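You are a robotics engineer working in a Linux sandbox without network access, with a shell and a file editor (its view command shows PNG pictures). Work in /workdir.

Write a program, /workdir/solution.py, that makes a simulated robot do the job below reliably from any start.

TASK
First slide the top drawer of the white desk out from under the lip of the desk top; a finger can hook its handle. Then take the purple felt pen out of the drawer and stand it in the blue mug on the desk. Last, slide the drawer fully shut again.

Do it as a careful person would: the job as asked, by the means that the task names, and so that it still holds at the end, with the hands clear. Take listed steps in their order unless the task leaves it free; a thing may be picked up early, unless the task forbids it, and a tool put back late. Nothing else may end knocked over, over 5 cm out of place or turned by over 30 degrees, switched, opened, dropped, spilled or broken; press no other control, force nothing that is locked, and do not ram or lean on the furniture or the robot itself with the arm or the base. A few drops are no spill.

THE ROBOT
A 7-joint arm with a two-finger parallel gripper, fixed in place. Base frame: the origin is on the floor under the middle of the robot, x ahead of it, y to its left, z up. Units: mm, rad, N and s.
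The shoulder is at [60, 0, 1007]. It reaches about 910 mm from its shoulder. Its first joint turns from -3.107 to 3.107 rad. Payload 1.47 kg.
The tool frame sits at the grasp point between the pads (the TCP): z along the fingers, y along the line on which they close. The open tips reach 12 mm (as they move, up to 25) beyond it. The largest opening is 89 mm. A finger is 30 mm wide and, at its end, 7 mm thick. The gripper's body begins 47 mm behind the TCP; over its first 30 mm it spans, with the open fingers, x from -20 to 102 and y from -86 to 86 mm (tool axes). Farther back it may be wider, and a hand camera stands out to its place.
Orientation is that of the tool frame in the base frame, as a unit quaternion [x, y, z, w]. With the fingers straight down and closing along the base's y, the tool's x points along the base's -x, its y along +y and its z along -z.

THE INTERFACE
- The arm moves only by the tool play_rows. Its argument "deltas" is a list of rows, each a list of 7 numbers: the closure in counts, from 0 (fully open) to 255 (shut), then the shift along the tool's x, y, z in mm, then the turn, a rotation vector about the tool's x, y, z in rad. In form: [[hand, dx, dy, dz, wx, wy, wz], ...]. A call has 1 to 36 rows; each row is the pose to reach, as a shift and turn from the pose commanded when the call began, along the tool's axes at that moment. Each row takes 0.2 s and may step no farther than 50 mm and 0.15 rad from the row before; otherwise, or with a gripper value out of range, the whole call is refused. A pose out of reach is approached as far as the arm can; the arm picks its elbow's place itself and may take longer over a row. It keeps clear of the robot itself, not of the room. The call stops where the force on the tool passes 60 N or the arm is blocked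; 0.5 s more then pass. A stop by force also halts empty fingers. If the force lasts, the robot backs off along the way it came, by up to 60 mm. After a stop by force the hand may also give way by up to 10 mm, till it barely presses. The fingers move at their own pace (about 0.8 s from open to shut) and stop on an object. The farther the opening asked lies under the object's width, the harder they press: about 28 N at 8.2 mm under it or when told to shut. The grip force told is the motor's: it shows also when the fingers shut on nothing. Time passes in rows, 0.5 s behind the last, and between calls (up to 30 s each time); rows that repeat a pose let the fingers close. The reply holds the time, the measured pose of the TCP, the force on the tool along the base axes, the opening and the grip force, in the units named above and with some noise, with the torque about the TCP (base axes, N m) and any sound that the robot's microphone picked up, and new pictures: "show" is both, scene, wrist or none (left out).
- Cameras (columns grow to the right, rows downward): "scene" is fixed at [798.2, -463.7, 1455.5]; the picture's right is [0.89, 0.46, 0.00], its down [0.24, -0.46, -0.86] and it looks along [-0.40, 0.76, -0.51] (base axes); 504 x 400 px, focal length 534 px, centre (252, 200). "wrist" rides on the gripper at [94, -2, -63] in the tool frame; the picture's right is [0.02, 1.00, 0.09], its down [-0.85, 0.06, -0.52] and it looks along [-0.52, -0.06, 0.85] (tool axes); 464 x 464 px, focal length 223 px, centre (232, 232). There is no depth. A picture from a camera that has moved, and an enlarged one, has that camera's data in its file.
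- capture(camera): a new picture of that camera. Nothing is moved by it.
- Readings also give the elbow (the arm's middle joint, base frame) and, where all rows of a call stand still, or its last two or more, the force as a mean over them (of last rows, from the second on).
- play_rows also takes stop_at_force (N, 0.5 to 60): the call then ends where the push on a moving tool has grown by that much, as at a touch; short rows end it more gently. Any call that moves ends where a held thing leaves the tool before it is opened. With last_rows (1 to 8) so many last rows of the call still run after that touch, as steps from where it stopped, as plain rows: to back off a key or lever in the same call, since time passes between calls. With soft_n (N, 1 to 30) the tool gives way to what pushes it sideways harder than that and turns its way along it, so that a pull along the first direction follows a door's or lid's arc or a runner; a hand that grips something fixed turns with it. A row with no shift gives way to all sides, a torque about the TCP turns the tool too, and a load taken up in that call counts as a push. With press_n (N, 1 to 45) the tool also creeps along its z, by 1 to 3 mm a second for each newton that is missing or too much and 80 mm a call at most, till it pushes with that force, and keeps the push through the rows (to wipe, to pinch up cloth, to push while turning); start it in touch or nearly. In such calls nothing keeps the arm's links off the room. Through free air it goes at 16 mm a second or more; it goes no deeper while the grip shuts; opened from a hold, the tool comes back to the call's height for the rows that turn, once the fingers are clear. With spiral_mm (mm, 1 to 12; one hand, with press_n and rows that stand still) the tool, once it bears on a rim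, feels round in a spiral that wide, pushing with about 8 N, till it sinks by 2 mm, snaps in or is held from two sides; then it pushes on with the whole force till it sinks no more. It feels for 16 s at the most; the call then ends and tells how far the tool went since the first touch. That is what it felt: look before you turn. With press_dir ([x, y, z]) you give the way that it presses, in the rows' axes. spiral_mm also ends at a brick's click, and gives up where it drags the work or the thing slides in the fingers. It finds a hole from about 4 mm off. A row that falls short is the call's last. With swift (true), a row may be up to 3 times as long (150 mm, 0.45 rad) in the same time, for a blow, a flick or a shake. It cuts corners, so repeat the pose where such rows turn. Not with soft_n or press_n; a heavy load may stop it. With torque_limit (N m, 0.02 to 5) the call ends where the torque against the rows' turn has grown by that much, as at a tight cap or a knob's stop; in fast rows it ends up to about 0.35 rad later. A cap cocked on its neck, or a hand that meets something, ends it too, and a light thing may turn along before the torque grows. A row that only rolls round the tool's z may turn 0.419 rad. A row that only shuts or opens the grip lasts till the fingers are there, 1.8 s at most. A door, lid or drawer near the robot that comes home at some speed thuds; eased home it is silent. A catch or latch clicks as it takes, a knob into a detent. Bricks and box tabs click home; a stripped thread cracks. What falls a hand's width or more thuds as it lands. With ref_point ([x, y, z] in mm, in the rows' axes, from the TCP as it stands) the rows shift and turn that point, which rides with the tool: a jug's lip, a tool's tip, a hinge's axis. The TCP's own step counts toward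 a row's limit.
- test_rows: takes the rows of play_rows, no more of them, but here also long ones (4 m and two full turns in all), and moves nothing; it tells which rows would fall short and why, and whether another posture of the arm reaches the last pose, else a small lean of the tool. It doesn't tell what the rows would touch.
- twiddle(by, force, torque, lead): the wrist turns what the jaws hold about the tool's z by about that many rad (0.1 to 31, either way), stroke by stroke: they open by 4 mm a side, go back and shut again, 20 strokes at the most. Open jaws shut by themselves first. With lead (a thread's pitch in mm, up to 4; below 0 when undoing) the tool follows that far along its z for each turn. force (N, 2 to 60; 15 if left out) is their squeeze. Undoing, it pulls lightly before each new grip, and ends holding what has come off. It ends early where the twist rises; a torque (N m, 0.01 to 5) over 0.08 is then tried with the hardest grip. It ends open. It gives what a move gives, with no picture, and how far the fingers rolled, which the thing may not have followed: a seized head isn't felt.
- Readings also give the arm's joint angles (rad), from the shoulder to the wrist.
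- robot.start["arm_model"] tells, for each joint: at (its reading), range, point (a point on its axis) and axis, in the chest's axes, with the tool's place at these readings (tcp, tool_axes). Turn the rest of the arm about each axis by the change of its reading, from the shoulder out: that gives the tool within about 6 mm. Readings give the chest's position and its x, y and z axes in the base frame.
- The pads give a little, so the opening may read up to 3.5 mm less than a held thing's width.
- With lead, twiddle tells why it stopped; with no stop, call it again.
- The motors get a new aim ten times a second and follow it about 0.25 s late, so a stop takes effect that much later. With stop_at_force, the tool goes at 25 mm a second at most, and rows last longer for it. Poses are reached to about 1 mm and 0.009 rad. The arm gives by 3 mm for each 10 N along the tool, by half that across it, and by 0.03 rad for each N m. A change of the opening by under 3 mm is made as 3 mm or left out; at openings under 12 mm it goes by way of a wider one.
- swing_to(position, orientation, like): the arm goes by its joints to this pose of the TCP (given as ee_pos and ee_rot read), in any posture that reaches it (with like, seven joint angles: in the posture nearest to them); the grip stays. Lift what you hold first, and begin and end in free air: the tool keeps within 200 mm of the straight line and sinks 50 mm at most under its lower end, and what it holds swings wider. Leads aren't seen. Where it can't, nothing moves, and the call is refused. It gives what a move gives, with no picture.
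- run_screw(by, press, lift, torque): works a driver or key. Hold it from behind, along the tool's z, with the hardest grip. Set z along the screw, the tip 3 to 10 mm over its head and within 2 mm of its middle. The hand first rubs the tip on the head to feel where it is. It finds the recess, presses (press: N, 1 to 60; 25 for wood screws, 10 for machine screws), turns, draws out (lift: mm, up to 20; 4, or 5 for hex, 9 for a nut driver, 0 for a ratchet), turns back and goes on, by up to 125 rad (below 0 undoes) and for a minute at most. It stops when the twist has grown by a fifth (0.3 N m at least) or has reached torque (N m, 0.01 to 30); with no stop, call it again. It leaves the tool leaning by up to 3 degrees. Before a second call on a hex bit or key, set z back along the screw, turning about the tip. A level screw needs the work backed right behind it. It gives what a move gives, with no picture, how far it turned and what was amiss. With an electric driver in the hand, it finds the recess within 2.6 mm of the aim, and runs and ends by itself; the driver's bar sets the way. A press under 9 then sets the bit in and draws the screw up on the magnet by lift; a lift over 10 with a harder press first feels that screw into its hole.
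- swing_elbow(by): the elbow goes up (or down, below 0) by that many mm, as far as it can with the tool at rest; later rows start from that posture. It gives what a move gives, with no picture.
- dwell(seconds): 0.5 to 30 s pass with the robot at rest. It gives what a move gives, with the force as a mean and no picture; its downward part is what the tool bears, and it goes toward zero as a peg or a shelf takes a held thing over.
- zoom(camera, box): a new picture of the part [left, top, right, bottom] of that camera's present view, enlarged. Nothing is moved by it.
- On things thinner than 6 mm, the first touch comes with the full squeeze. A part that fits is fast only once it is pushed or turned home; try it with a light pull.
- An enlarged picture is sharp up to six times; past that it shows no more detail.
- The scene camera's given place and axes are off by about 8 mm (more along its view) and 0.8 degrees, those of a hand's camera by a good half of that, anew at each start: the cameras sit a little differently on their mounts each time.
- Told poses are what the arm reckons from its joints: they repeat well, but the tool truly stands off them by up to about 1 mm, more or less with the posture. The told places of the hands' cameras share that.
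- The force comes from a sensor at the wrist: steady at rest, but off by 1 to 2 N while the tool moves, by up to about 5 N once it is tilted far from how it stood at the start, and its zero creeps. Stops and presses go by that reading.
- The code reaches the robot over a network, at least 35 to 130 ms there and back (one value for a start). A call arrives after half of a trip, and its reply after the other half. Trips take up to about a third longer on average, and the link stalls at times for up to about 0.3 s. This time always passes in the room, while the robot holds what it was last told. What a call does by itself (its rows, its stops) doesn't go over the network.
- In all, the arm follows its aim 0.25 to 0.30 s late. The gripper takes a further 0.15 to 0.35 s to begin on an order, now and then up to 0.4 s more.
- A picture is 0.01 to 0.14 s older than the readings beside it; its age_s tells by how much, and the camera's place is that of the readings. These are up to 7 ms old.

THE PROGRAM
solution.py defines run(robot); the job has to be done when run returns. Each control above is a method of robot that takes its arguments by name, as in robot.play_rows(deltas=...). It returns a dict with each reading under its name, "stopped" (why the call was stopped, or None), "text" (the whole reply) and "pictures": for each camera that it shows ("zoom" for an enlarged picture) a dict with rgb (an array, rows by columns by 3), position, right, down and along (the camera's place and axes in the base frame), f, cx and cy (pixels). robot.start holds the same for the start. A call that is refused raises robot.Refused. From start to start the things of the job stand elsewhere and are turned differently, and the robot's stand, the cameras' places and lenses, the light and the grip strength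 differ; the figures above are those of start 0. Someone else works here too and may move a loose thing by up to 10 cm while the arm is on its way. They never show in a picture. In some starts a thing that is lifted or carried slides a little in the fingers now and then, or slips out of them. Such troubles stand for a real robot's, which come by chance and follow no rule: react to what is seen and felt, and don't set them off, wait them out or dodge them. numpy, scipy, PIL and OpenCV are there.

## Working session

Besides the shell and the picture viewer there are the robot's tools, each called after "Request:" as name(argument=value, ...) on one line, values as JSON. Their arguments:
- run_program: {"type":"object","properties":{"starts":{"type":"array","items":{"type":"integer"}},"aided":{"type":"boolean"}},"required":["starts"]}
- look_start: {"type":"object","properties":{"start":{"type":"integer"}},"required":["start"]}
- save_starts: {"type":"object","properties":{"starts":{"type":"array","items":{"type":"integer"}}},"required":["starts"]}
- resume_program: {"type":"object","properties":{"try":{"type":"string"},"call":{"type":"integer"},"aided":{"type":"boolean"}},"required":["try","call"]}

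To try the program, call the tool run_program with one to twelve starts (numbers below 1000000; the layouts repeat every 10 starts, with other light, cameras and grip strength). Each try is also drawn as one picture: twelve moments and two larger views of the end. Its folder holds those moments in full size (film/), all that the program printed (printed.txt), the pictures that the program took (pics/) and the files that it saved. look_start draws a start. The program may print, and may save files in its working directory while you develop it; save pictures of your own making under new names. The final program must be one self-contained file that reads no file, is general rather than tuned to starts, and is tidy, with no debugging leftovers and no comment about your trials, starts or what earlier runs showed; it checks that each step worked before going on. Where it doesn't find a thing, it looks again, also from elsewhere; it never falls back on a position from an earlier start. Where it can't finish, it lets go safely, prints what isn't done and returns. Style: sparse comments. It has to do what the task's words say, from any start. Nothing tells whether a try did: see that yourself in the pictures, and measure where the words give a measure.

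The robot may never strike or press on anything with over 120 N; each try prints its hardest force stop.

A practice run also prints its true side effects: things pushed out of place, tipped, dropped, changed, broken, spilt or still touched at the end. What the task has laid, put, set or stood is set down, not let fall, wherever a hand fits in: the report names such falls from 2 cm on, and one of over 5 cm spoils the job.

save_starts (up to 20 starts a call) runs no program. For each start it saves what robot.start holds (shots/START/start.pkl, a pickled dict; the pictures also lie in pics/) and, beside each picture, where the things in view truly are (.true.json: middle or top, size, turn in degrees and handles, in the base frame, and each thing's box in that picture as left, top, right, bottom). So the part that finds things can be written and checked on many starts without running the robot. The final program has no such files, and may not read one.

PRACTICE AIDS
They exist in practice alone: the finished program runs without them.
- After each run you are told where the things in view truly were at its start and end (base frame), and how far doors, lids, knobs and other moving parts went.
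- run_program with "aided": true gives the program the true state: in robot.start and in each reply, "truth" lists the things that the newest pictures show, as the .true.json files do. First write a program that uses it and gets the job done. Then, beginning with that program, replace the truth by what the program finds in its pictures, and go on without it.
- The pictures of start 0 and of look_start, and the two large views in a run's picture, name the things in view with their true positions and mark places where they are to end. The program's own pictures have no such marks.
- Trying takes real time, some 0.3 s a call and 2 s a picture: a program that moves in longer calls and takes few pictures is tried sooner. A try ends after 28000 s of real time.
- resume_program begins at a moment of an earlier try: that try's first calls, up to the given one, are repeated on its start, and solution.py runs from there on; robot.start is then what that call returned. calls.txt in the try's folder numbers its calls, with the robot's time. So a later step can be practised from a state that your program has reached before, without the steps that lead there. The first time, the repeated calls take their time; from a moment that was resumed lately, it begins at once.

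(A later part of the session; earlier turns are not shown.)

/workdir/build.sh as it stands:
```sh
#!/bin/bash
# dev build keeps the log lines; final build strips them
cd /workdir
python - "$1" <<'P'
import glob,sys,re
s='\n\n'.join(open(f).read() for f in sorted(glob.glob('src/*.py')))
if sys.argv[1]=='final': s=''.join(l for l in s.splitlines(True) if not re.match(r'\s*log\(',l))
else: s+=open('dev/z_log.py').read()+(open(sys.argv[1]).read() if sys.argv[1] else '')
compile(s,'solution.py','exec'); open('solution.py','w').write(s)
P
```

```bash
cd /workdir && cat src/e_things.py src/f_plan.py
```

```text
# ---------------------------------------------------------------- finding the pens and the mug

class Pen:
    """One end of a pen (the capped one, or the upper one of a held pen) and the way to its other end."""

    def __init__(self, head, axis, purple=True):
        self.head, self.axis, self.purple = head, axis, purple

    def points(self, count=15):
        return self.head + np.linspace(0, PEN_LENGTH, count)[:, None] * self.axis


def in_sight(view, desk, points):
    local, eye, face = desk.local(points), desk.local(view.pos), -desk.opening
    shown = view.shows(view.project(points))
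    for box in (((TOP_LEFT, TOP_FRONT, -TOP_THICK), (TOP_RIGHT, TOP_BACK, 0)),
                ((-FRONT_HALF, face, FRONT_BOTTOM), (FRONT_HALF, face + FRONT_THICK, FRONT_TOP)),
                ((-BOX_HALF - 16, face, FRONT_BOTTOM), (-BOX_HALF, TOP_BACK, BOX_TOP)),
                ((BOX_HALF, face, FRONT_BOTTOM), (BOX_HALF + 16, TOP_BACK, BOX_TOP))):
        shown &= ~hidden(local, eye, *box)
    return shown


def tint(rgb):
    """Strength and hue (degrees) of each pixel's colour against its surroundings."""
    light = np.log(cv2.GaussianBlur(rgb.astype(np.float32), (0, 0), 1.3) + 6)
    colour = light[..., [0, 2]] - light[..., 1:2]
    around = ndimage.median_filter(colour[2::5, 2::5], (13, 13, 1))
    around = np.maximum(around, np.median(around, (0, 1)) - 0.1)  # else grey amid green would look purple
    red, blue = cv2.split(colour - cv2.resize(around, colour.shape[1::-1]))
    return np.sqrt(red ** 2 + blue ** 2 - red * blue), np.degrees(np.arctan2(blue, red))


def is_purple(hue):
    return (hue > 36) & (hue < 90)


def coloured_spots(rgb, valid, least):
    """For each coloured spot: its pixels, whether it is purple, and whether all of it shows."""
    strength, hue = tint(rgb)
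    strength = strength * valid
    border = cv2.dilate(np.pad(~valid, 1, constant_values=True).astype(np.uint8), np.ones((5, 5)))[1:-1, 1:-1]
    spots = []
    for purple in (True, False):
        labels, _ = ndimage.label((strength > (0.08 if purple else 0.16)) & (is_purple(hue) == purple))
        for number, box in enumerate(ndimage.find_objects(labels), 1):
            inside = labels[box] == number
            peak = np.percentile(strength[box][inside], 85)
            inside &= strength[box] > peak / 2
            if inside.sum() >= least and peak > 0.15:
                pixels = (np.argwhere(inside) + [box[0].start, box[1].start])[:, ::-1]
                spots.append((pixels, purple, not border[box][inside].any()))
    return spots


def barrel_line(shade, middle, along):
    """From a cap's middle, the way along which a barrel shows best, and how well."""
    best = (0.0, along)
    for sign, angle in itertools.product((1, -1), np.arange(-9, 9.1, 0.5)):
        way = sign * turn(EZ, angle)[:2, :2] @ along
        places = middle + np.arange(26, 114, 2)[:, None, None] * way + np.arange(-10, 11)[:, None] * way[::-1] * [1, -1]
        strip = sample(shade, places)
        left, barrel, right = strip[:, 2:5].mean(1), strip[:, 7:14].mean(1), strip[:, 16:19].mean(1)
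        ridge = np.clip(barrel - (left + right) / 2 - 0.3 * abs(left - right), -0.05, 0.3)
        best = max(best, (np.nan_to_num(ridge).mean(), way), key=lambda item: item[0])
    return best[::-1]


def lying_pens(view, desk, low, high, level):
    """The pens that lie on a level part of the desk or drawer, given in the desk's frame."""
    x, y = np.meshgrid(np.arange(low[0], high[0]), np.arange(low[1], high[1]))
    plane = desk.world(np.dstack([x, y, np.full(x.shape, level + PEN_RADIUS)]))
    valid, pixels = in_sight(view, desk, plane), view.project(plane)
    shade = np.where(valid, sample(view.shade, pixels), np.nan)
    pens = []
    for spot, purple, whole in coloured_spots(sample(view.rgb, pixels), valid, 150):
        spread, ways = np.linalg.eigh(np.cov(spot.T))
        width, length = np.sqrt(12 * spread)
        if not (6 < width < 19 and 25 < length < 55) or (purple and not whole):
            continue
        way, contrast = barrel_line(shade, spot.mean(0), ways[:, 1])
        if contrast > 0.004:
            head = np.r_[low + spot.mean(0) - CAP_LENGTH / 2 * way, level + PEN_RADIUS]
            pens.append(Pen(desk.world(head), desk.axes[:, :2] @ way, purple))
    return pens


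def cap_missing(view, pen):
    """Whether the picture has the cap's place in view and shows nothing purple there."""
    pixels = view.project(pen.head + np.linspace(6, CAP_LENGTH - 6, 9)[:, None] * pen.axis)
    strength, hue = (sample(image, pixels)[view.shows(pixels)] for image in tint(view.rgb))
    log('cap', strength * 10, hue)
    return len(hue) > 3 and ((strength > 0.06) & is_purple(hue)).mean() < 0.4


class MugSight:
    """How well a picture agrees with the mug standing at given places."""

    def __init__(self, view, desk):
        self.view = view
        light = np.log(cv2.GaussianBlur(view.rgb.astype(np.float32), (0, 0), 0.7) + 8)
        blue = light[..., 2] - 0.7 * light[..., 0] - 0.3 * light[..., 1]
        top = view.project(desk.world(grid_points((TOP_LEFT, 0), (500, TOP_BACK), 15)))
        top = top[view.shows(top)]
        blue, shade = (image - np.median(sample(image, top) if len(top) > 20 else image) for image in (blue, view.shade))
        blue = np.clip((blue - 0.04) / 0.18, 0, 1) * np.clip(0.4 - 3 * shade, 0, 1)
        self.blue = np.where(view.free, blue, np.nan).astype(np.float32)

    def blueness(self, points):
        pixels = self.view.project(points)
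        values = sample(self.blue, pixels)
        seen = self.view.shows(pixels) & np.isfinite(values)
        return np.where(seen, values, 0).sum(1) / (seen.sum(1) + 0.1 * seen.shape[1])

    def ring(self, places, radius, heights, angles):
        """Points round each place; angle 0 faces the camera."""
        front = unit((self.view.pos - places) * [1, 1, 0] + 1e-6)[:, None]
        height, angle = np.array(list(itertools.product(heights, np.radians(angles)))).T[..., None]
        return places[:, None] + radius * (np.cos(angle) * front + np.sin(angle) * np.cross(EZ, front)) + height * EZ

    def wall(self, places):
        """Near 1 where a blue wall shows with no blue in its mouth or round it."""
        heights, near = np.linspace(6, MUG_HEIGHT - 6, 5), np.linspace(-65, 65, 7)
        wall = self.blueness(self.ring(places, MUG_RADIUS - 1, heights, near))
        mouth = self.blueness(self.ring(places, MUG_RADIUS - 7, [MUG_HEIGHT], range(0, 360, 30)))
        around = self.blueness(np.concatenate([self.ring(places, MUG_RADIUS + 5, heights, (-80, 80)),
                                               self.ring(places, MUG_RADIUS + 5, [0], near)], 1))
        return wall - mouth - 0.7 * around

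    def rim(self, places):
        """Near 1 where a round edge shows all along the rim."""
        def shade(radius, twist):
            pixels = self.view.project(self.ring(places, radius, [MUG_HEIGHT], np.arange(0, 360, 10) + twist))
            return np.where(self.view.shows(pixels), sample(self.view.shade, pixels), np.nan)

        lip = shade(MUG_RADIUS - 3, 0)
        across = np.maximum(lip - shade(MUG_RADIUS, 0), 0) + np.maximum(lip - shade(MUG_RADIUS - 6.5, 0), 0)
        along = abs(shade(MUG_RADIUS - 1.5, 3) - shade(MUG_RADIUS - 1.5, -3))
        edge = (across - along) / (across + along + 0.1)
        return np.nansum(edge, 1) / (np.isfinite(edge).sum(1) + 4)


def grid_points(low, high, step):
    x, y = np.meshgrid(np.arange(low[0], high[0] + 0.1, step), np.arange(low[1], high[1] + 0.1, step))
    return np.column_stack([x.ravel(), y.ravel(), np.zeros(x.size)])


def mug_candidates(views, desk, count=4):
    """The likeliest places for the middle of the mug's foot, each with its best wall and rim scores."""
    sights = [MugSight(view, desk) for view in views]
    coarse = desk.world(grid_points((TOP_LEFT + 20, 15), (800, TOP_BACK - 20), 8))
    promise = sum(sight.wall(coarse) for sight in sights)
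    for _ in range(count):
        place = coarse[np.argmax(promise)]
        promise[np.linalg.norm(coarse - place, axis=1) < 45] = -np.inf
        for reach, step in ((18, 1.5), (1.5, 0.5)):
            places = place + grid_points((-reach, -reach), (reach, reach), step)
            walls = np.array([sight.wall(places) for sight in sights])
            rims = np.array([sight.rim(places) for sight in sights])
            best = np.argmax((walls + rims).sum(0))
            place = places[best]
        yield place, walls[:, best].max(), rims[:, best].max()


def find_mug(views, desk):
    place, wall, rim = max(mug_candidates(views, desk), key=lambda found: min(found[1:]))
    log('mug', place, wall * 10, rim * 10)
    return place if min(wall, rim) > 0.28 else None


def shaft_in_mug(view, mug):
    """How clearly (0 to 1) a picture from above shows a white or purple shaft running from the rim into the mug."""
    rim = np.array([heading(angle) for angle in range(0, 360, 3)])
    ways = np.concatenate([-rim @ turn(EZ, twist) for twist in range(-30, 31, 5)])[:, None]
    shafts = np.resize(rim, ways.shape) * (MUG_RADIUS - 9) + np.arange(0, 32, 2)[:, None] * ways + mug + MUG_HEIGHT * EZ
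    white_and_purple = cv2.transform(np.log(view.rgb.astype(np.float32) + 12), np.array([[0.3, 0.4, 0.3], [1, -2, 1]]))
    strips = [sample(white_and_purple, view.project(shafts + offset * np.cross(EZ, ways)))
              for offset in (-8, -2.5, 2.5, 8)]
    ridge = np.minimum(strips[1] - strips[0], strips[2] - strips[3]).max(2)
    log('shaft', 10 * np.clip(ridge / 0.2, 0, 1).mean(1).max())
    return np.clip(ridge / 0.2, 0, 1).mean(1).max()


def wall_hides_shaft(view, mug, held):
    """Seen from the side: whether the mug's blue wall covers the held pen's lower part and both its flanks."""
    shaft = view.on_tool(held.points(30))
    shaft = shaft[shaft[:, 2] < mug[2] + MUG_HEIGHT - 15]
    light = np.log(cv2.GaussianBlur(view.rgb.astype(np.float32), (0, 0), 2) + 8)
    blue, aside = light[..., 2] - light[..., 0], unit(np.cross(EZ, mug - view.pos))
    blue -= np.percentile(blue[view.free > 0], 30)
    strips = [np.median(sample(blue, view.project(shaft + offset * aside))) for offset in (-16, 0, 16)]
    log('wall', np.array(strips) * 10)
    return min(strips) > 0.2


def foot_in_shade(view, held):
    """Seen from above: whether it is as dark round the held pen's foot as it is inside the mug."""
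    foot = view.on_tool(held.points(2))[1]
    near, far = (view.project(foot + grid_points((-reach, -reach), (reach, reach), reach / 12)) for reach in (10, 160))
    near, far = sample(view.shade, near), sample(view.shade, far[view.shows(far)])
    log('shade', 10 * (np.percentile(near, 95) - np.percentile(far, 60)))
    return np.percentile(near, 95) < np.percentile(far, 60) - 0.75
# ---------------------------------------------------------------- choosing poses

HOOK_HEIGHT, HOOK_SEAT, HOOK_DEPTH = -64.0, 116.0, 5.0
HOVER, RAKE_STROKE = 38.0, 55.0


def free_travel(desk):
    """How far the drawer can come out before it nears its stop or the robot's stand."""
    x = np.linspace(-FRONT_HALF, FRONT_HALF, 91)
    outline = np.column_stack([x, -HANDLE_OUT * (abs(x) <= HANDLE_HALF), np.full(len(x), -100)])
    for opening in np.arange(60, DRAWER_TRAVEL):
        if stand_distance(desk.world(outline - (opening + 7) * EY)).min() < 8:
            return opening
    return DRAWER_TRAVEL


def cheapest(cost, allowed):
    return int(np.argmin(np.where(allowed, cost, np.inf))) if allowed.any() else None


def comfort(joint_room, clear):
    return np.minimum(joint_room, 0.5) + 0.4 * np.sqrt(np.clip(clear, 0, 16))


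def hook_pose(desk, end, tilt, slant, flip):
    """Tool axes for hooking the handle from one end, and the way from the TCP to the hooking corner."""
    along, (tilt, slant) = -end * desk.right, np.radians([tilt, slant])
    ahead = along * np.cos(slant) + desk.inward * np.sin(slant)
    aside = along * np.sin(slant) - desk.inward * np.cos(slant)
    z, upper = ahead * np.sin(tilt) - EZ * np.cos(tilt), ahead * np.cos(tilt) + EZ * np.sin(tilt)
    return frame(z, flip * upper), tip_reach(MAX_GAP) * z + FINGER_HALF * upper - MAX_GAP / 2 * aside


def plan_hook(room, wanted):
    desk = room.desk
    options = np.array(list(itertools.product((-1, 1), (45, 35, 55), (45, 52), (1, -1))))
    end, tilt, slant, flip = options.T
    rot, corner = (np.array(column) for column in zip(*(hook_pose(desk, *option) for option in options)))
    aside = 24 * end[:, None] * desk.right
    for goal in np.arange(wanted, desk.opening + 10, -15):
        openings = np.linspace(desk.opening, goal, 7)
        pull = [desk.world(np.outer(end, HOOK_SEAT * EX) + [0, -opening - 6, HOOK_HEIGHT]) - corner
                for opening in openings]
        path = [pull[0] + aside - 40 * desk.inward + 30 * EZ, *pull, pull[-1] + aside, pull[-1] + aside + 70 * EZ]
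        q, _, joint_room, clear = room.trace(path, rot, MAX_GAP, [openings[0], *openings, goal, goal])
        cost = abs(tilt - 45) / 100 + abs(slant - 45) / 50 - np.minimum(joint_room, 0.5)
        best = cheapest(cost, (joint_room > 0.12) & (clear > 3))
        if best is not None:
            return SimpleNamespace(end=end[best], corner=corner[best], q=q[best], goal=goal)
    return None


def finger_points(gap):
    """Points on the fingers' outer edges."""
    tip = tip_reach(gap)
    sections = [(7, tip), *((15, z) for z in np.arange(tip - 8, tip - 40, -5)), (22, tip - 40), (22, tip - 48)]
    return np.array([(x * FINGER_HALF, y * (gap / 2 + thick), z)
                     for thick, z in sections for x in (-1, 1) for y in (-1, 1)])


def plan_push(room, wanted):
    """Shut fingers that slide the drawer by its front: inward from outside it, or outward from inside."""
    desk, points = room.desk, finger_points(0)
    sense = 1 if wanted < desk.opening else -1
    rot, place, cost = [], [], []
    for x, tilt, lean, roll in itertools.product((0, -80, 80, -155, 155), (45, 30, 60, 12), (0, -25, 25), range(4)):
        axes = turn(EX, sense * tilt) @ turn(EY, lean) @ frame(-EZ, heading(90 * roll))
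        offsets = points @ axes.T
        first = offsets[np.argmax(sense * offsets[:8, 1])]
        on_handle = sense > 0 and abs(x) < HANDLE_HALF
        touch = (x, -HANDLE_OUT, -53) if on_handle else (x, 0 if sense > 0 else FRONT_THICK, -48)
        rot.append(desk.axes @ axes)
        place.append(touch - first * [0, 1, 1] - axes[0, 2] * tip_reach(0) * EX)
        cost.append(abs(x) / 500 + abs(tilt - 45) / 150 + abs(lean) / 150 + 0.15 * (roll % 2 == 0))
    rot, place = np.array(rot), desk.world(place)
    for goal in np.arange(wanted, desk.opening, sense * 40):
        openings = np.linspace(desk.opening, goal, 7)
        push = [place - opening * desk.inward for opening in openings]
        before, after = push[0] - sense * 9 * desk.inward, push[-1] - sense * 20 * desk.inward
        path = [before + 60 * EZ, before, *push, after, after + 60 * EZ]
        q, _, joint_room, clear = room.trace(path, rot, 0, [openings[0]] * 2 + [*openings] + [goal] * 2)
        fits = stand_distance(before[:, None] + points @ rot.transpose(0, 2, 1)).min(1) > 3
        best = cheapest(cost - np.minimum(joint_room, 0.5), (joint_room > 0.12) & (clear > 4) & fits)
        if best is not None:
            return SimpleNamespace(q=q[best], before=before[best], start=push[0][best], end=push[-1][best],
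                                   way=sense * desk.inward, goal=goal)
    return None


def plan_insertion(room, held, q_now):
    """The pose in which the held pen stands on the mug's floor, or as near it as the rim lets the fingers go."""
    top, foot = held.points(2)
    own = frame(foot - top, EZ)
    rot, pos, above, cost = [], [], [], []
    for azimuth, lean, aside in itertools.product(range(0, 360, 15), (8, 16, 24), (0, -10, 10)):
        axes = frame(-EZ, heading(azimuth)) @ turn(EY, -lean) @ turn(EX, aside)
        slope = axes[:, 2] / -axes[2, 2] + EZ
        rot.append(axes @ own.T)
        centred = room.mug - rot[-1] @ foot
        pos.append(centred + MUG_FLOOR * EZ + unit(slope) * max(6, 87 * np.linalg.norm(slope) - 19))
        above.append(centred + (MUG_HEIGHT + 25) * EZ)
        cost.append(abs(lean - 14) / 40 + abs(aside) / 60)
    rot, pos, above = np.array(rot), np.array(pos), np.array(above)
    fingers = pos[:, None] + finger_points(RELEASE_GAP) @ rot.transpose(0, 2, 1) - room.mug
    within = np.maximum(MUG_RADIUS - 9 - np.linalg.norm(fingers[..., :2], axis=2), 0)
    drop = np.maximum(MUG_HEIGHT + 6 - fingers[..., 2] - 5 * within, 0).max(1)
    pos = pos + np.outer(drop, EZ)
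    away = pos - 40 * rot[:, :, 2] + 12 * EZ
    q, _, joint_room, clear = room.trace([above, (above + pos) / 2, pos, away, away + 70 * EZ], rot, RELEASE_GAP)
    cost = cost + (drop / 14) ** 2 + drop / 40 - np.minimum(joint_room, 0.5) - np.minimum(clear, 25) / 80
    best = cheapest(cost + 0.04 * abs(q - q_now).max(1), (joint_room > 0.1) & (clear > 3) & (drop < 35))
    if best is None:
        return None
    return SimpleNamespace(q=q[best], above=above[best], pos=pos[best], drop=drop[best], cost=cost[best])


def segment_distance(points, pen):
    along = np.clip((points - pen.head) @ pen.axis, 0, PEN_LENGTH)
    return np.linalg.norm(points - pen.head - along[..., None] * pen.axis, axis=-1)


def grasp_pose(pen, by_cap, inset, tilt, roll, camera):
    """Fingertips on the ground astride the pen, tilted toward its long end; and the pen in the tool's frame."""
    along = pen.axis if by_cap else -pen.axis
    end = pen.points(2)[0 if by_cap else 1]
    sin, cos = np.sin(np.radians(tilt)), np.cos(np.radians(tilt))
    up = turn(along, roll) @ EZ
    z, forward = along * sin - up * cos, along * cos + up * sin
    depth = PEN_RADIUS - (PEN_GAP / 2 + 5) * abs(np.sin(np.radians(roll))) + 2 * FINGER_HALF * min(sin, 0)
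    heel = end + inset * along - depth * up
    pos, rot = heel + FINGER_HALF * forward - tip_reach(PEN_GAP) * z, frame(z, camera * forward)
    return pos, rot, Pen((end - pos) @ rot, along @ rot)


def crowding(points, others):
    """For each set of points, how far it cuts into the room round the other pens."""
    return sum(np.maximum(PEN_RADIUS + 6 - segment_distance(points, other).min(1), 0) for other in others)


def plan_way_in(room, pos, rot, gap, cost, load):
    """The best of these poses on the ground with a way to it from above. `load`: points that come out with each."""
    fitting = np.argsort(cost)[:min(60, np.isfinite(cost).sum())]
    if not len(fitting):
        return None
    x, y, z = room.desk.local(load[fitting[0]]).T
    in_drawer, covered = z.max() < BOX_TOP, max(y.max() + 25, 0)
    sidesteps = itertools.product((0, -40 * np.sign(x.mean())), np.array([0, -35, -80, 35]) - covered, [HOVER + 25])
    sidesteps = np.array(list(sidesteps) if in_drawer else [(0, 0, HOVER + 25)]) @ room.desk.axes.T
    index, aside = np.repeat(fitting, len(sidesteps)), np.tile(sidesteps, (len(fitting), 1))
    top = aside + (205 if in_drawer else 70) * EZ
    lifts = [*np.linspace(top, aside, 11), *np.linspace(aside, [HOVER * EZ] * len(aside), 5)[1:]]
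    path = [pos[index] + lift for lift in (*lifts, HOVER / 2 * EZ, 0)]
    q, _, joint_room, clear = room.trace(path, rot[index], gap)
    load_clear = np.array([room.distance(load[index] + lift[:, None], floors=False).min(1) for lift in lifts])
    wide = np.minimum(room.trace(path[:11:2], rot[index], gap)[3], load_clear[:11].min(0))
    detour = np.linalg.norm(aside[:, :2], axis=1)
    best = cheapest(cost[index] - comfort(joint_room, clear) / 2 - np.minimum(wide, 35) / 100 + detour / 1500,
                    (joint_room > 0.08) & (clear > 1) & (load_clear.min(0) > np.minimum(18, load_clear[-1] - 1)))
    if best is None:
        return None
    return SimpleNamespace(index=index[best], q=q[best], aside=aside[best], top=top[best], clear=clear[best])


def plan_grasp(room, pen, others, q_now, failed=()):
    """The grasp that fits in, lets the pen out and suits the mug best; after a failure, another and firmer one."""
    close = room.assuming(clutter=15)
    options = np.array(list(itertools.product((1, 0), (7, 18, 29, 41, 53), (12, 0, 22, 32, -10),
                                              (0, -4, 4, -8, 8), (1, -1))))
    pos, rot, held = (np.array(column) for column in zip(*(grasp_pose(pen, *option) for option in options)))
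    _, _, joint_room, clear = close.trace([pos + 200 * EZ, pos + 100 * EZ, pos], rot, PEN_GAP, first=2)
    tips = np.array(list(itertools.product((-15, 0, 15), (-22, -13, 13, 22), [tip_reach(PEN_GAP) - 4])))
    by_cap, inset, tilt, roll, camera = options.T
    cost = 0.25 * (1 - by_cap) + abs(tilt - 12) / 60 + (roll / 9) ** 2 + 0.3 * (camera < 0)
    cost += crowding(pos[:, None] + tips @ rot.transpose(0, 2, 1), others) / 6 - comfort(joint_room, clear) / 2
    for option in failed:
        likeness = np.exp(-(((options - option) / [0.3, 25, 15, 8, 0.5]) ** 2).sum(1))
        cost += 0.4 * likeness + 0.5 * (by_cap == option[0]) + abs(tilt) / 80 + abs(roll) / 40
    cost[(joint_room < 0.08) | (clear < 1)] = np.inf
    to_mug = {}
    for i in np.flatnonzero(np.isfinite(cost)):
        key = (inset[i], tilt[i], camera[i])
        if key not in to_mug:
            to_mug[key] = plan_insertion(room, held[i], q_now)
        cost[i] += np.inf if to_mug[key] is None else to_mug[key].cost
    grasp = plan_way_in(close, pos, rot, PEN_GAP, cost, np.tile(pen.points(8), (len(pos), 1, 1)))
    if grasp:
        grasp.option = options[grasp.index]
    return grasp


def plan_rake(room, pen, others):
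    """Shut fingers that go down behind a pen and draw it away from the walls, the desk top's lip or the mug."""
    close, points = room.assuming(clutter=0), finger_points(0)

    def cramp(shifts):
        places = pen.points(3) + shifts + np.array([60, 225])[:, None, None] * EZ
        return np.linalg.norm(np.maximum(100 - close.distance(places, floors=False).min(0), 0)
                              + np.maximum(close.desk.local(places[0])[:, 1], 0) * (pen.head[2] < room.mug[2]))

    rot, pos, ways, cost = [], [], [], []
    for side, (place, shares) in itertools.product((1, -1), ((1, (1, 0.5, 0)), (3, (1, 1, 1)), (5, (0, 0.5, 1)))):
        way, touch = side * np.cross(EZ, pen.axis), pen.points(7)[place]
        shifts = RAKE_STROKE * np.outer(shares, way)
        gain = cramp(0) - cramp(shifts)
        swept = np.linspace(pen.points(9), np.linspace(*(pen.points(2) + shifts[::2]), 9), 6).reshape(1, -1, 3)
        for behind, lean, tilt, flip in itertools.product((17, 10, 2), (0, 15, 24, 30, 36, 42), (0, -20, 20), (1, -1)):
            axes = turn(np.cross(EZ, way), lean) @ turn(way, tilt) @ frame(-EZ, flip * pen.axis)
            offsets = points[:4] @ axes.T
            lowest = offsets[offsets[:, 2] < offsets[:, 2].min() + 1].mean(0)
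            rot.append(axes)
            pos.append(touch - (behind + lean / 5) * way - PEN_RADIUS * EZ - lowest)
            ways.append(RAKE_STROKE * way)
            cost.append(np.inf if gain < 8 else
                        lean / 60 + abs(tilt) / 40 - behind / 25 - gain / 40 + np.sum(crowding(swept, others)) / 20)
    rot, pos, ways = np.array(rot), np.array(pos), np.array(ways)
    _, _, joint_room, clear = close.trace([pos + 200 * EZ, pos + 100 * EZ, pos, pos + ways], rot, 0, first=2)
    fingers = pos[:, None] + points @ rot.transpose(0, 2, 1)
    fits = (joint_room > 0.08) & (clear > 1) & (close.distance(fingers + 8 * EZ, floors=False).min(1) > 1.5)
    rake = plan_way_in(close, pos, rot, 0, np.where(fits, cost - comfort(joint_room, clear) / 2, np.inf), fingers)
    if rake:
        rake.pos, rake.rot, rake.way = pos[rake.index], rot[rake.index], ways[rake.index]
    return rake
```

```bash
cd /workdir && cat src/g_job.py
```

```text
# ---------------------------------------------------------------- the job

class Job:
    def __init__(self, robot):
        self.room = Room(Arm(robot.start))
        self.hand = Hand(robot, self.room)
        self.eyes = Eyes(robot, self.hand)
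        self.way_back = None

    @property
    def desk(self):
        return self.room.desk

    def looks(self, *places):
        """Pictures for pairs of target and eye in the desk's frame, as far as the arm gets there."""
        for target, eye in places:
            view = self.eyes.look(self.desk.world(target), self.desk.world(eye))
            if view is not None:
                yield view

    def find_desk(self):
        views = [self.eyes.first]
        for swing, enough in ((0, 0.72), (None, 0.72), (50, 0.68), (-100, 0.63)):
            if swing is not None:
                views += self.eyes.look_round(swing)
            self.room.desk, share = rough_desk(views, self.eyes.scene())
            if share > 0.45:
                y = min(70 - self.desk.opening, 0)
                near = list(self.looks(((0, 100, 0), (0, -130, 340)),
                                       *[((x / 3, y - 20, -60), (x, y - 220, 230)) for x in (-140, 150)]))
                views += near
                self.room.desk, share = exact_desk(self.desk, views, near)
                if near and share > enough:
                    self.room.mug, self.eyes.margin = find_mug(views, self.desk), 1.5
                    return
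            self.room.desk = None
        raise Failed("the desk was not found")

    def locate_mug(self):
        places = [((x, y, 40), (x, y - 230, 300)) for y in (150, 400) for x in (0, 350)]
        if self.room.mug is not None:
            mug, home = self.desk.local([self.room.mug, self.room.arm.shoulder])
            places.insert(0, (mug + 50 * EZ, mug + 220 * unit((home - mug) * [1, 1, 0]) + 330 * EZ))
        for view in self.looks(*places):
            found = find_mug([view], self.desk)
            if found is not None:
                self.room.mug = found
                return
        raise Failed("the blue mug was not found")

    # ------------------------------------------------------------ the drawer

    def measure_opening(self, low, high):
        face = -self.desk.opening
        self.desk.opening = high
        views = list(self.looks(*[((x / 3, face, -80), (x, face - 170, 250)) for x in (-110, 110)]))
        self.desk.opening = DeskEdges().opening(self.desk, views, low, high) if views else -face

    def pull(self, hook):
        """Slip a fingertip's corner under the handle from its end and pull; tells whether it stayed in."""
        hand, desk = self.hand, self.desk
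        along = -hook.end * desk.right

        def beside(out):
            return desk.world((hook.end * (HANDLE_HALF + 15), -desk.opening - out, HOOK_HEIGHT)) - hook.corner

        def corner():
            return desk.local(hand.pos + hook.corner)

        hand.grip(MAX_GAP)
        hand.travel(hook.q)
        hand.line(beside(14))
        hand.rest()
        unloaded = hand.force
        hand.line(beside(0), step=1.5, touch=3)
        hand.shift(-2 * desk.inward)
        hooked = hand.shift(34 * along, step=1.5, touch=7)
        log('seat', hooked, corner(), hand.force - unloaded)
        hand.shift(4 * along, step=2)
        for stroke, length in enumerate([8, 8, 12, 20, 40] + [60] * 10):
            desk.opening = -corner()[1] - HOOK_DEPTH
            force = hand.force - unloaded
            push, drag = -force @ along, force @ desk.inward
            log('pull', corner(), force @ desk.axes)
            hooked = hooked and push > 1 and abs(corner()[0]) > HOOK_SEAT - 10
            if not hooked or desk.opening > hook.goal - 3:
                break
            # The slanted finger stays in only while it is pressed in about as hard as it pulls.
            press = np.clip(0.45 * (min(7 + 0.8 * drag, 30) - push) + 2 * (stroke < 2), -2, 6)
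            hooked = not hand.shift(press * along - min(length, hook.goal - desk.opening) * desk.inward,
                                    step=5 if stroke < 4 else 10)
        hand.line(hand.pos, step=5)
        hand.shift(-24 * along, step=5)
        hand.shift(70 * EZ)
        return hooked

    def open_drawer(self):
        self.find_desk()
        log('desk', self.desk.origin, self.desk.yaw, self.desk.opening, self.room.mug)
        desk, wanted = self.desk, free_travel(self.desk)
        for _ in range(4):
            hook = plan_hook(self.room, wanted)
            if hook is None:
                break
            before = desk.opening
            if self.pull(hook):
                break
            self.measure_opening(max(before - 20, 0), min(desk.opening + 60, wanted + 12))
            if desk.opening > 90:
                self.slide(wanted)
        if desk.opening < min(150, wanted - 15):
            raise Failed("the drawer did not come out")

    def slide(self, wanted):
        """Move the drawer toward this opening with shut fingers."""
        hand, desk = self.hand, self.desk
        push = plan_push(self.room, wanted)
        if push is None:
            return False
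        hand.grip(0)
        hand.travel(push.q)
        hand.line(push.before, step=12)
        hand.rest()
        unloaded = hand.force
        hand.line(push.start, step=3)
        length = (push.end - push.start) @ push.way
        for done, step in ((min(25, length - 12), 4), (length - 35, 10), (length - 12, 4)):
            if done > (hand.aim - push.start) @ push.way and hand.line(push.start + done * push.way, step=step):
                break
            log('push', (push.end - hand.pos) @ push.way, (hand.force - unloaded) @ desk.axes)
        left = (push.end - hand.pos) @ push.way
        if push.goal > 0:
            hand.shift(left * push.way, step=3)
        else:
            self.press_home(push, unloaded)
        desk.opening = max(push.goal + (push.end - hand.pos) @ desk.inward, 0)
        hand.line(hand.pos - 20 * push.way, step=6)
        hand.shift(60 * EZ)
        return True

    def press_home(self, push, unloaded):
        hand = self.hand
        for _ in range(12):
            before, force_before = hand.pos, hand.force
            left = (push.end - hand.pos) @ push.way
            hand.shift(np.clip(left - 5, 5, 15) * push.way, step=1.5 if left > 10 else 0.5)
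            log('home', (push.end - hand.pos) @ push.way, (hand.force - unloaded) @ self.desk.axes)
            stands = (hand.pos - before) @ push.way < 1.5 and (force_before - hand.force) @ push.way > 3
            if (stands and (push.end - hand.pos) @ push.way < 3) or (unloaded - hand.force) @ push.way > 44:
                return

    def shut_drawer(self):
        for _ in range(4):
            if not self.slide(0):
                break
            if self.desk.opening < 10:
                self.measure_opening(-4, 40)
                log('measured', self.desk.opening)
                if self.desk.opening < 3:
                    return
        raise Failed("the drawer did not shut")

    # ------------------------------------------------------------ the pen

    def pens_in(self, view, in_drawer):
        desk = self.desk
        if in_drawer:
            return lying_pens(view, desk, (-BOX_HALF - 12, FRONT_THICK - desk.opening),
                              (BOX_HALF + 12, BOX_BACK - desk.opening), BOX_FLOOR)
        return lying_pens(view, desk, (TOP_LEFT - 10, -10), (600, TOP_BACK), 0)

    def find_pen(self):
        """The purple pen and the others round it, in the drawer or else on the desk."""
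        out = self.desk.opening
        floor = np.array([0, 190 - out, BOX_FLOOR])
        drawer = [(floor, (0, -0.6 * out, 150)), (floor + [-80, 60, 0], (90, -0.8 * out, 110)),
                  (floor + [80, 60, 0], (-90, -0.8 * out, 110)), (floor - 100 * EY, (0, -0.3 * out, 170))]
        top = [((x, y, 0), (x, y - 70, 330)) for x, y in ((60, 140), (280, 140), (200, 380), (-60, 330))]
        over_desk = self.desk.local(self.hand.pos)[1] > 20
        for in_drawer, places in [(True, drawer), (False, top)][::-1 if over_desk else 1]:
            for view in self.looks(*places):
                pens = self.pens_in(view, in_drawer)
                for pen in pens:
                    if pen.purple:
                        return pen, [other for other in pens if other is not pen]
        return None, []

    def pen_again(self, pen):
        """The pen as the hand's camera shows it from here."""
        view, middle = self.eyes.settled(), self.desk.local(pen.points(3)[1])
        for seen in lying_pens(view, self.desk, middle[:2] - 190, middle[:2] + 190, middle[2] - PEN_RADIUS):
            if seen.purple:
                log('again', (seen.points(2) - pen.points(2)) @ self.desk.axes)
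                if np.linalg.norm(seen.points(2) - pen.points(2), axis=1).max() > 9:
                    raise Missed("the pen has moved")
                return seen
        return pen

    @contextlib.contextmanager
    def hand_down(self, pen, plan, pos, rot):
        """Bring the fingertips to just above the ground, and afterwards out again by the same way."""
        hand, way_out = self.hand, [pos + plan.top]
        self.way_back = plan.q, rot, way_out
        try:
            for lift in (plan.aside, HOVER * EZ, 5 * EZ):
                if hand.line(pos + lift, rot, step=5, touch=8):
                    raise Missed("the hand met something on its way to the pen")
                way_out.insert(0, pos + lift)
                if lift[2] == HOVER and cap_missing(self.eyes.settled(), pen):
                    raise Missed("the pen has moved")
            yield
        finally:
            hand.retrace(way_out)

    def rake(self, pen, rake):
        hand = self.hand
        hand.grip(0)
        hand.travel(rake.q)
        with self.hand_down(self.pen_again(pen), rake, rake.pos, rake.rot):
            hand.line(rake.pos - 9 * EZ, step=1, touch=3)
            log('floor', hand.pos - rake.pos, hand.gap, hand.force)
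            hand.line(hand.pos + 1.5 * EZ)
            hand.shift(rake.way, step=3, touch=5)
            log('raked', hand.pos - rake.pos, self.eyes.settled() and 0)

    def pick(self, pen, grasp):
        hand = self.hand
        hand.grip(PEN_GAP)
        hand.travel(grasp.q)
        pen = self.pen_again(pen)
        pos, rot, held = grasp_pose(pen, *grasp.option)
        with self.hand_down(pen, grasp, pos, rot):
            for gap in (PEN_GAP, 15) if grasp.option[3] else (PEN_GAP,):
                hand.grip(gap)
                hand.line(pos - 9 * EZ, step=1, touch=3)
                log('floor', hand.pos - pos, hand.gap, hand.force)
            hand.grip(0)
            log('gripped', hand.gap, hand.force)
            if not THINNEST_HOLD < hand.gap < 14:
                hand.grip(PEN_GAP)
                raise Missed("the fingers did not get the pen")
            hand.held = held
            log('view', self.eyes.wrist() and 0)
        log('view', self.eyes.settled() and 0, hand.gap)

    def put_back(self):
        hand, (q, rot, way_out) = self.hand, self.way_back
        hand.travel(q)
        passed = list(itertools.takewhile(lambda place: not hand.line(place, rot, step=5, touch=5), way_out[::-1]))
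        hand.release()
        hand.retrace(passed[::-1])

    def lower_into_mug(self, insertion):
        """Lower the held pen; tells whether it got well below the rim, and whether it ended as it should."""
        hand = self.hand
        hand.travel(insertion.q)
        log('hover', self.eyes.settled() and 0, hand.gap)
        stuck = all(hand.line(insertion.pos + 12 * EZ, step=4, touch=force) for force in (2.5, 3.5))
        touched = stuck or hand.line(insertion.pos - 3 * EZ, step=1, touch=2)
        log('down', stuck, touched, hand.pos - insertion.pos, hand.force, hand.gap)
        return hand.pos[2] - insertion.pos[2] + insertion.drop < 42, touched or insertion.drop > 0

    def pen_is_inside(self, felt, mug_unmoved):
        view, held = self.eyes.settled(), self.hand.held
        if felt and mug_unmoved:
            return True
        if view.pos[2] < view.tcp[2]:
            return wall_hides_shaft(view, self.room.mug, held)
        return foot_in_shade(view, held) and (felt or mug_unmoved)

    def stand_in_mug(self):
        hand, room, deep = self.hand, self.room, True
        for attempt in range(3):
            before = room.mug
            self.locate_mug()
            mug_unmoved = attempt > 0 and np.linalg.norm(room.mug - before) < 6
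            insertion = plan_insertion(room, hand.held, hand.q)
            log('insertion', room.mug, insertion)
            if insertion is None or (mug_unmoved and not deep):
                break
            deep, felt = self.lower_into_mug(insertion)
            if deep and self.pen_is_inside(felt, mug_unmoved):
                hand.release()
                hand.shift(-40 * hand.aim_rot[:, 2] + 12 * EZ, step=6)
                hand.shift(70 * EZ)
                return
            hand.retrace([insertion.above])
        self.put_back()
        raise Missed("held that way, the pen did not go into the mug")

    def pen_stands_in_mug(self):
        for look_for_mug in (False, True):
            if look_for_mug:
                self.locate_mug()
            mug, home = self.desk.local([self.room.mug, self.room.arm.shoulder])
            homeward = unit((home - mug) * [1, 1, 0])
            places = [(mug + 80 * EZ, mug + 70 * turn(EZ, angle) @ homeward + 330 * EZ) for angle in (-50, 50)]
            if any(shaft_in_mug(view, self.room.mug) > 0.6 for view in self.looks(*places)):
                return True
        return False

    def try_pen(self, failed):
        """One go at the pen: bring it to the mug, or else make it easier to get at."""
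        hand, room = self.hand, self.room
        pen, others = self.find_pen()
        grasp = pen and plan_grasp(room, pen, others, hand.q, failed)
        log('pen', pen and self.desk.local(pen.points(2)), grasp)
        if grasp:
            failed.append(grasp.option)
            self.pick(pen, grasp)
            self.stand_in_mug()
        elif not (self.desk.opening < free_travel(self.desk) - 15 and self.slide(free_travel(self.desk))):
            rake = pen and plan_rake(room, pen, others)
            if not rake:
                raise Failed("the hand does not fit round the pen" if pen else "the purple pen was not found")
            self.rake(pen, rake)

    def move_pen(self):
        hand, room, failed = self.hand, self.room, []
        if room.mug is None:
            self.locate_mug()
        for _ in range(12):
            try:
                self.try_pen(failed)
            except Missed as miss:
                print(f"Looking again: {miss}.")
            over_mug = hand.pos[2] > room.mug[2] + 70 and np.linalg.norm((hand.pos - room.mug)[:2]) < 170
            if over_mug and self.pen_stands_in_mug():
                return
        raise Failed("the pen could not be brought to the mug")

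    def let_go(self):
        with contextlib.suppress(Failed, self.hand.robot.Refused):
            if self.hand.held is not None:
                self.put_back()
            self.hand.line(self.hand.pos + 80 * EZ, step=5, touch=8)


def run(robot):
    job = Job(robot)

    def attempt(step, undone):
        try:
            step()
        except (Failed, robot.Refused) as trouble:
            log(traceback.format_exc())
            job.let_go()
            print(f"Not done: {undone} ({trouble}).")
            return False
        return True

    if attempt(job.open_drawer, "opening the drawer and the steps after it"):
        attempt(job.move_pen, "standing the pen in the mug")
        attempt(job.shut_drawer, "shutting the drawer")
```

```bash
cd /workdir && ./build.sh final && wc -l solution.py && awk 'length>120{print FILENAME": "FNR": "length}' solution.py; python -m pyflakes solution.py 2>&1 | head; python - <<'P'
import ast,re,collections
s=open('/workdir/solution.py').read()
t=ast.parse(s)
names=collections.Counter(); stores=set(); attrs=collections.Counter(); astores=set(); defs=set()
for n in ast.walk(t):
    if isinstance(n,ast.Name):
        if isinstance(n.ctx,ast.Load): names[n.id]+=1
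        else: stores.add(n.id)
    elif isinstance(n,ast.Attribute):
        if isinstance(n.ctx,ast.Load): attrs[n.attr]+=1
        else: astores.add(n.attr)
    elif isinstance(n,(ast.FunctionDef,ast.ClassDef)): defs.add(n.name)
    elif isinstance(n,ast.Call) and getattr(n.func,'id','')=='SimpleNamespace':
        for k in n.keywords: astores.add(k.arg)
print('unused names',[n for n in stores if not names[n]])
print('unused attrs',[n for n in astores if not attrs[n]])
print('unused defs',[n for n in defs if not attrs[n] and not names[n]])
# per function unused locals
for f in ast.walk(t):
    if isinstance(f,ast.FunctionDef):
        st={n.id for n in ast.walk(f) if isinstance(n,ast.Name) and not isinstance(n.ctx,ast.Load)}|{a.arg for a in f.args.args}
        ld={n.id for n in ast.walk(f) if isinstance(n,ast.Name) and isinstance(n.ctx,ast.Load)}
        u=st-ld-{'_','self'}
        if u: print(f.name,u)
P
grep -n "log(" solution.py | grep -v np.log; grep -n "#" solution.py; cat dev/z_log.py; cat dev/i_open.py dev/i_mug.py
```

```text
1535 solution.py
solution.py: 880: 121
python3.13: No module named pyflakes
unused names ['_', 'EDGES']
unused attrs ['clear']
unused defs ['__init__', 'on_level', 'run']
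plan_hook {'flip'}
15:# The desk's shape in its own frame: x to the right of the drawer's middle,
16:# y inward from the shut drawer's face, z up from the desk top.
24:KEEP_OUT = [((540, 280, 0), (TOP_RIGHT, TOP_BACK, 280)),     # laptop
25:            ((250, -1000, -800), (1000, -250, -70)),         # chair
26:            ((400, -1200, -800), (1100, -620, 400)),         # its back
27:            ((-2000, TOP_BACK, -800), (2000, 2000, 2000))]   # wall
86:# ---------------------------------------------------------------- arm and room
259:        # The mug may have been moved, and the pen may stand in it.
397:# ---------------------------------------------------------------- pictures
527:# ---------------------------------------------------------------- finding the desk
531:# Straight edges of the desk: from, to, the side that is brighter (None: either), rides on the drawer.
777:# ---------------------------------------------------------------- finding the pens and the mug
805:    around = np.maximum(around, np.median(around, (0, 1)) - 0.1)  # else grey amid green would look purple
976:# ---------------------------------------------------------------- choosing poses
1200:# ---------------------------------------------------------------- the job
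1250:    # ------------------------------------------------------------ the drawer
1285:            # The slanted finger stays in only while it is pressed in about as hard as it pulls.
1356:    # ------------------------------------------------------------ the pen


# ---- development logging
import pickle, sys, traceback
np.set_printoptions(precision=1, suppress=True, linewidth=250)
_VIEWS = []
_CALLS = [0]
def log(*a):
    with open('log.txt', 'a') as f:
        print(f'[{_CALLS[0]}]', *[round(x, 1) if isinstance(x, float) else str(x).replace('\n', '') for x in a], file=f)
_run = run
def run(robot):
    class Spy:
        def __getattr__(self, k):
            v = getattr(robot, k)
            if k in ('start', 'Refused'): return v
            def call(**kw):
                _CALLS[0] += 1
                r = v(**kw)
                for line in r['text'].splitlines():
                    if 'sound' in line.lower() or 'heard' in line.lower(): log('SOUND', line[:150])
                if r.get('stopped') and 'stop_at_force' not in kw: log('STOPPED', r['stopped'][:200])
                if 'truth' in r and k == 'capture':
                    T = r['truth']; T = T.get('things', T) if isinstance(T, dict) else T
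                    try: log('TRUTH', len(T), [(t['name'], t.get('now', t.get('centre'))) for t in T if t['name'] in ('top desk drawer', 'mug', 'felt pen', 'felt pen6')])
                    except Exception: log('TRUTH?', str(T)[:300])
                return r
            return call
    wrist, init, jobs = Eyes.wrist, Job.__init__, []
    def spy_wrist(self):
        v = wrist(self); d = self.hand.room.desk; h = self.hand.held
        _VIEWS.append(dict(v={k: x for k, x in v.__dict__.items() if k != 'shade'}, call=_CALLS[0], by=[f.name for f in traceback.extract_stack()][-6:-1], gap=self.hand.gap,
                           desk=d and (d.origin, d.yaw, d.opening), mug=self.hand.room.mug, held=h and (h.head, h.axis), q=self.hand.q))
        return v
    def spy_init(self, r): jobs.append(self); init(self, r)
    Eyes.wrist, Job.__init__ = spy_wrist, spy_init
    try:
        _run(Spy())
    except Exception:
        log(traceback.format_exc()); print(traceback.format_exc()[-700:])
    finally:
        pickle.dump(_VIEWS, open('views.pkl', 'wb'))

_run2 = run
def run(robot):
    robot.start = {**robot.start, **robot.play_rows(deltas=[[0] * 7] * 5)}
    _run2(robot)

# test injection: the first mug place taken with the pen in hand is wrong
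import os
_N = int(os.getcwd().split('start')[-1])
_locate = Job.locate_mug
_DONE = []
def _wrong(self):
    _locate(self)
    if self.hand.held is not None and not _DONE:
        rng = np.random.default_rng(_N); true = self.room.mug
        while True:
            off = heading(rng.uniform(0, 360)) * rng.uniform(35, 100)
            self.room.mug = true + off
            if self.desk.local(self.room.mug)[1] > 45 and plan_insertion(self.room, self.hand.held, self.hand.q): break
        log('OFFSET', off); _DONE.append(1)
Job.locate_mug = _wrong
```

```bash
cd /workdir && grep -h "Looking again\|Not done" runs/02[0-9]_*/printed.txt | sort | uniq -c; ls runs | tail -30; cat dev/ed.py; sed -n 880p solution.py; cat runs/026_start119705/log.txt | cut -c1-170 | head -80
```

```text
      1 Looking again: held that way, the pen did not go into the mug.
      4 Looking again: the hand met something on its way to the pen.
      2 Looking again: the pen slipped out of the fingers.
      1 Not done: opening the drawer and the steps after it (the desk was not found).
022_start104
022_start105
022_start110
022_start112
022_start117
022_start119
023_start200
023_start201
023_start203
023_start205
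023_start206
023_start207
023_start209
023_start213
023_start216
023_start217
024_start58302
025_start58302
026_start119705
026_start262442
026_start390853
026_start400253
026_start492854
026_start556787
026_start571174
026_start776839
026_start814651
026_start834820
026_start882168
026_start910596
def sub(p,a,b):
    p='/workdir/src/'+p; s=open(p).read(); assert s.count(a)==1,(p,a,s.count(a)); open(p,'w').write(s.replace(a,b))
def between(p,a,b,new):
    p='/workdir/src/'+p; s=open(p).read(); i=s.index(a); j=s.index(b,i) if b else len(s); open(p,'w').write(s[:i]+new+s[j:])
        blue, shade = (image - np.median(sample(image, top) if len(top) > 20 else image) for image in (blue, view.shade))
[15] share [87. 23.] [129  30]
[15] share [86. 24.] [128  30]
[15] share [88. 24.] [128  30]
[15] share [27.  5.] [78  5]
[15] share [25.  5.] [77  5]
[15] share [23.  5.] [77  5]
[15] share [39. 26.] [104  27]
[15] share [41. 26.] [104  27]
[15] share [38. 26.] [104  27]
[15] share [76.  4.] [82 33]
[15] share [70.  3.] [81 33]
[15] share [74.  5.] [80 33]
[15] share [38.  5.] [109  32]
[15] share [38.  6.] [117  31]
[15] share [38.  7.] [116  32]
[24] share [119.  47.] [184  66]
[24] share [109.  48.] [184  67]
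[24] share [113.  50.] [184  66]
[24] share [98. 29.] [218  75]
[24] share [95. 32.] [220  73]
[24] share [96. 30.] [217  75]
[24] share [95. 28.] [218  75]
[24] share [109.  47.] [184  66]
[24] share [163.  45.] [385 102]
[25] share [178.  63.] [187  73]
[25] share [179.  62.] [187  73]
[25] share [118.  47.] [184  66]
[25] share [40. 22.] [107  26]
[25] share [38. 22.] [107  26]
[25] share [41. 21.] [107  26]
[25] share [43. 34.] [161  57]
[25] share [47. 26.] [161  56]
[25] share [52. 33.] [160  53]
[25] share [111.  13.] [131  81]
[25] share [112.  10.] [131  80]
[25] share [107.  12.] [129  80]
[25] share [22. 10.] [110  18]
[25] share [21.  9.] [114  18]
[25] share [22. 10.] [118  18]
[34] share [258. 104.] [270 118]
[34] share [257. 104.] [271 119]
[34] share [258. 104.] [271 118]
[34] share [260. 104.] [271 118]
[34] share [258. 104.] [271 118]
[34] share [122.  43.] [283 116]
[34] share [134.  37.] [285 121]
[34] share [247. 105.] [270 119]
[34] share [486. 152.] [533 152]
[34] mug [765.  417.8 752.4] 8.6 3.7
[34] desk [495.9  93.5 752.4] -4.6 36.4 [765.  417.8 752.4]
[40] seat True [-116.   -41.8  -64.8] [-0.2  2.8  0.6]
[41] pull [-116.   -41.9  -64.6] [-5.2  2.8 -0.3]
[42] pull [-115.8  -44.6  -64.7] [-10.1  11.1   2.9]
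[43] pull [-115.2  -52.1  -65. ] [-16.7  10.9   6.2]
[44] pull [-114.9  -63.1  -65. ] [-16.6  11.1   6.1]
[45] pull [-115.2  -83.2  -64.9] [-17.2  10.9   6.2]
[46] pull [-115.5 -123.5  -65. ] [-15.7  11.1   6.7]
[47] pull [-115.5 -184.1  -65.1] [-19.3  10.5   7.5]
[48] pull [-115.8 -244.   -65.2] [-17.5  10.5   7.2]
[49] pull [-115.6 -305.3  -64.9] [-16.7  11.1   7.3]
[50] pull [-116.  -365.9  -64.9] [-16.   10.8   6.7]
[51] pull [-115.8 -370.2  -64.9] [-16.   10.9   7. ]
[58] pen [[ 183.8 -201.3 -230.5] [  47.8 -199.2 -230.5]] namespace(index=np.int64(270), q=array([-0.2,  0.1, -0. ,  2.6,  0.5,  0.1, -0.6]), aside=array([-39.9,   3.2,  6
[62] again [[-1.   0.6  0. ] [-1.  -0.4  0. ]]
[67] cap [3.3 3.5 3.5 3.5 3.4 3.7 3.6 3.6 3.6] [67.1 66.7 64.9 64.6 65.8 66.2 66.6 65.9 66.5]
[69] floor [-0.2 -0.3  1.5] 24.4 [-0.8  1.   0.3]
[70] gripped 11.2 [-0.7  0.9 -0.1]
[71] view 0
[73] STOPPED stopped in row 3: the held thing left the tool; the commanded pose is now the measured one
[79] pen [[ 181.4 -198.9 -230.5] [  45.4 -199.1 -230.5]] namespace(index=np.int64(250), q=array([-0.2,  0.1,  0. ,  2.5,  0.1,  0.3, -0.3]), aside=array([-39.9,   3.2,  6
[83] again [[-0.7 -0.2  0. ] [-0.7  1.   0. ]]
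[88] cap [3.7 3.6 3.6 3.6 3.6 3.5 3.4 3.5 3.4] [66.  65.  65.2 65.3 64.8 64.7 64.2 63.6 63.8]
[90] floor [-0.3 -0.   2. ] 24.1 [-0.2  0.5  0.3]
[91] gripped 11.2 [-0.4  0.2  0.3]
[92] view 0
[98] view 0 11.2
[102] mug [763.  410.8 752.4] 6.3 5.4
[102] insertion [763.  410.8 752.4] namespace(q=array([ 0.6,  0.8,  0. ,  1.1, -1.3,  0.5, -1.6]), above=array([775.3, 410.8, 993. ]), pos=array([769.3, 410.8, 881. ]), d
[106] hover 0 11.2
[108] down False True [ 0.2 -0.4  3.8] [-1.5  2.6 -0.5] 11.2
```

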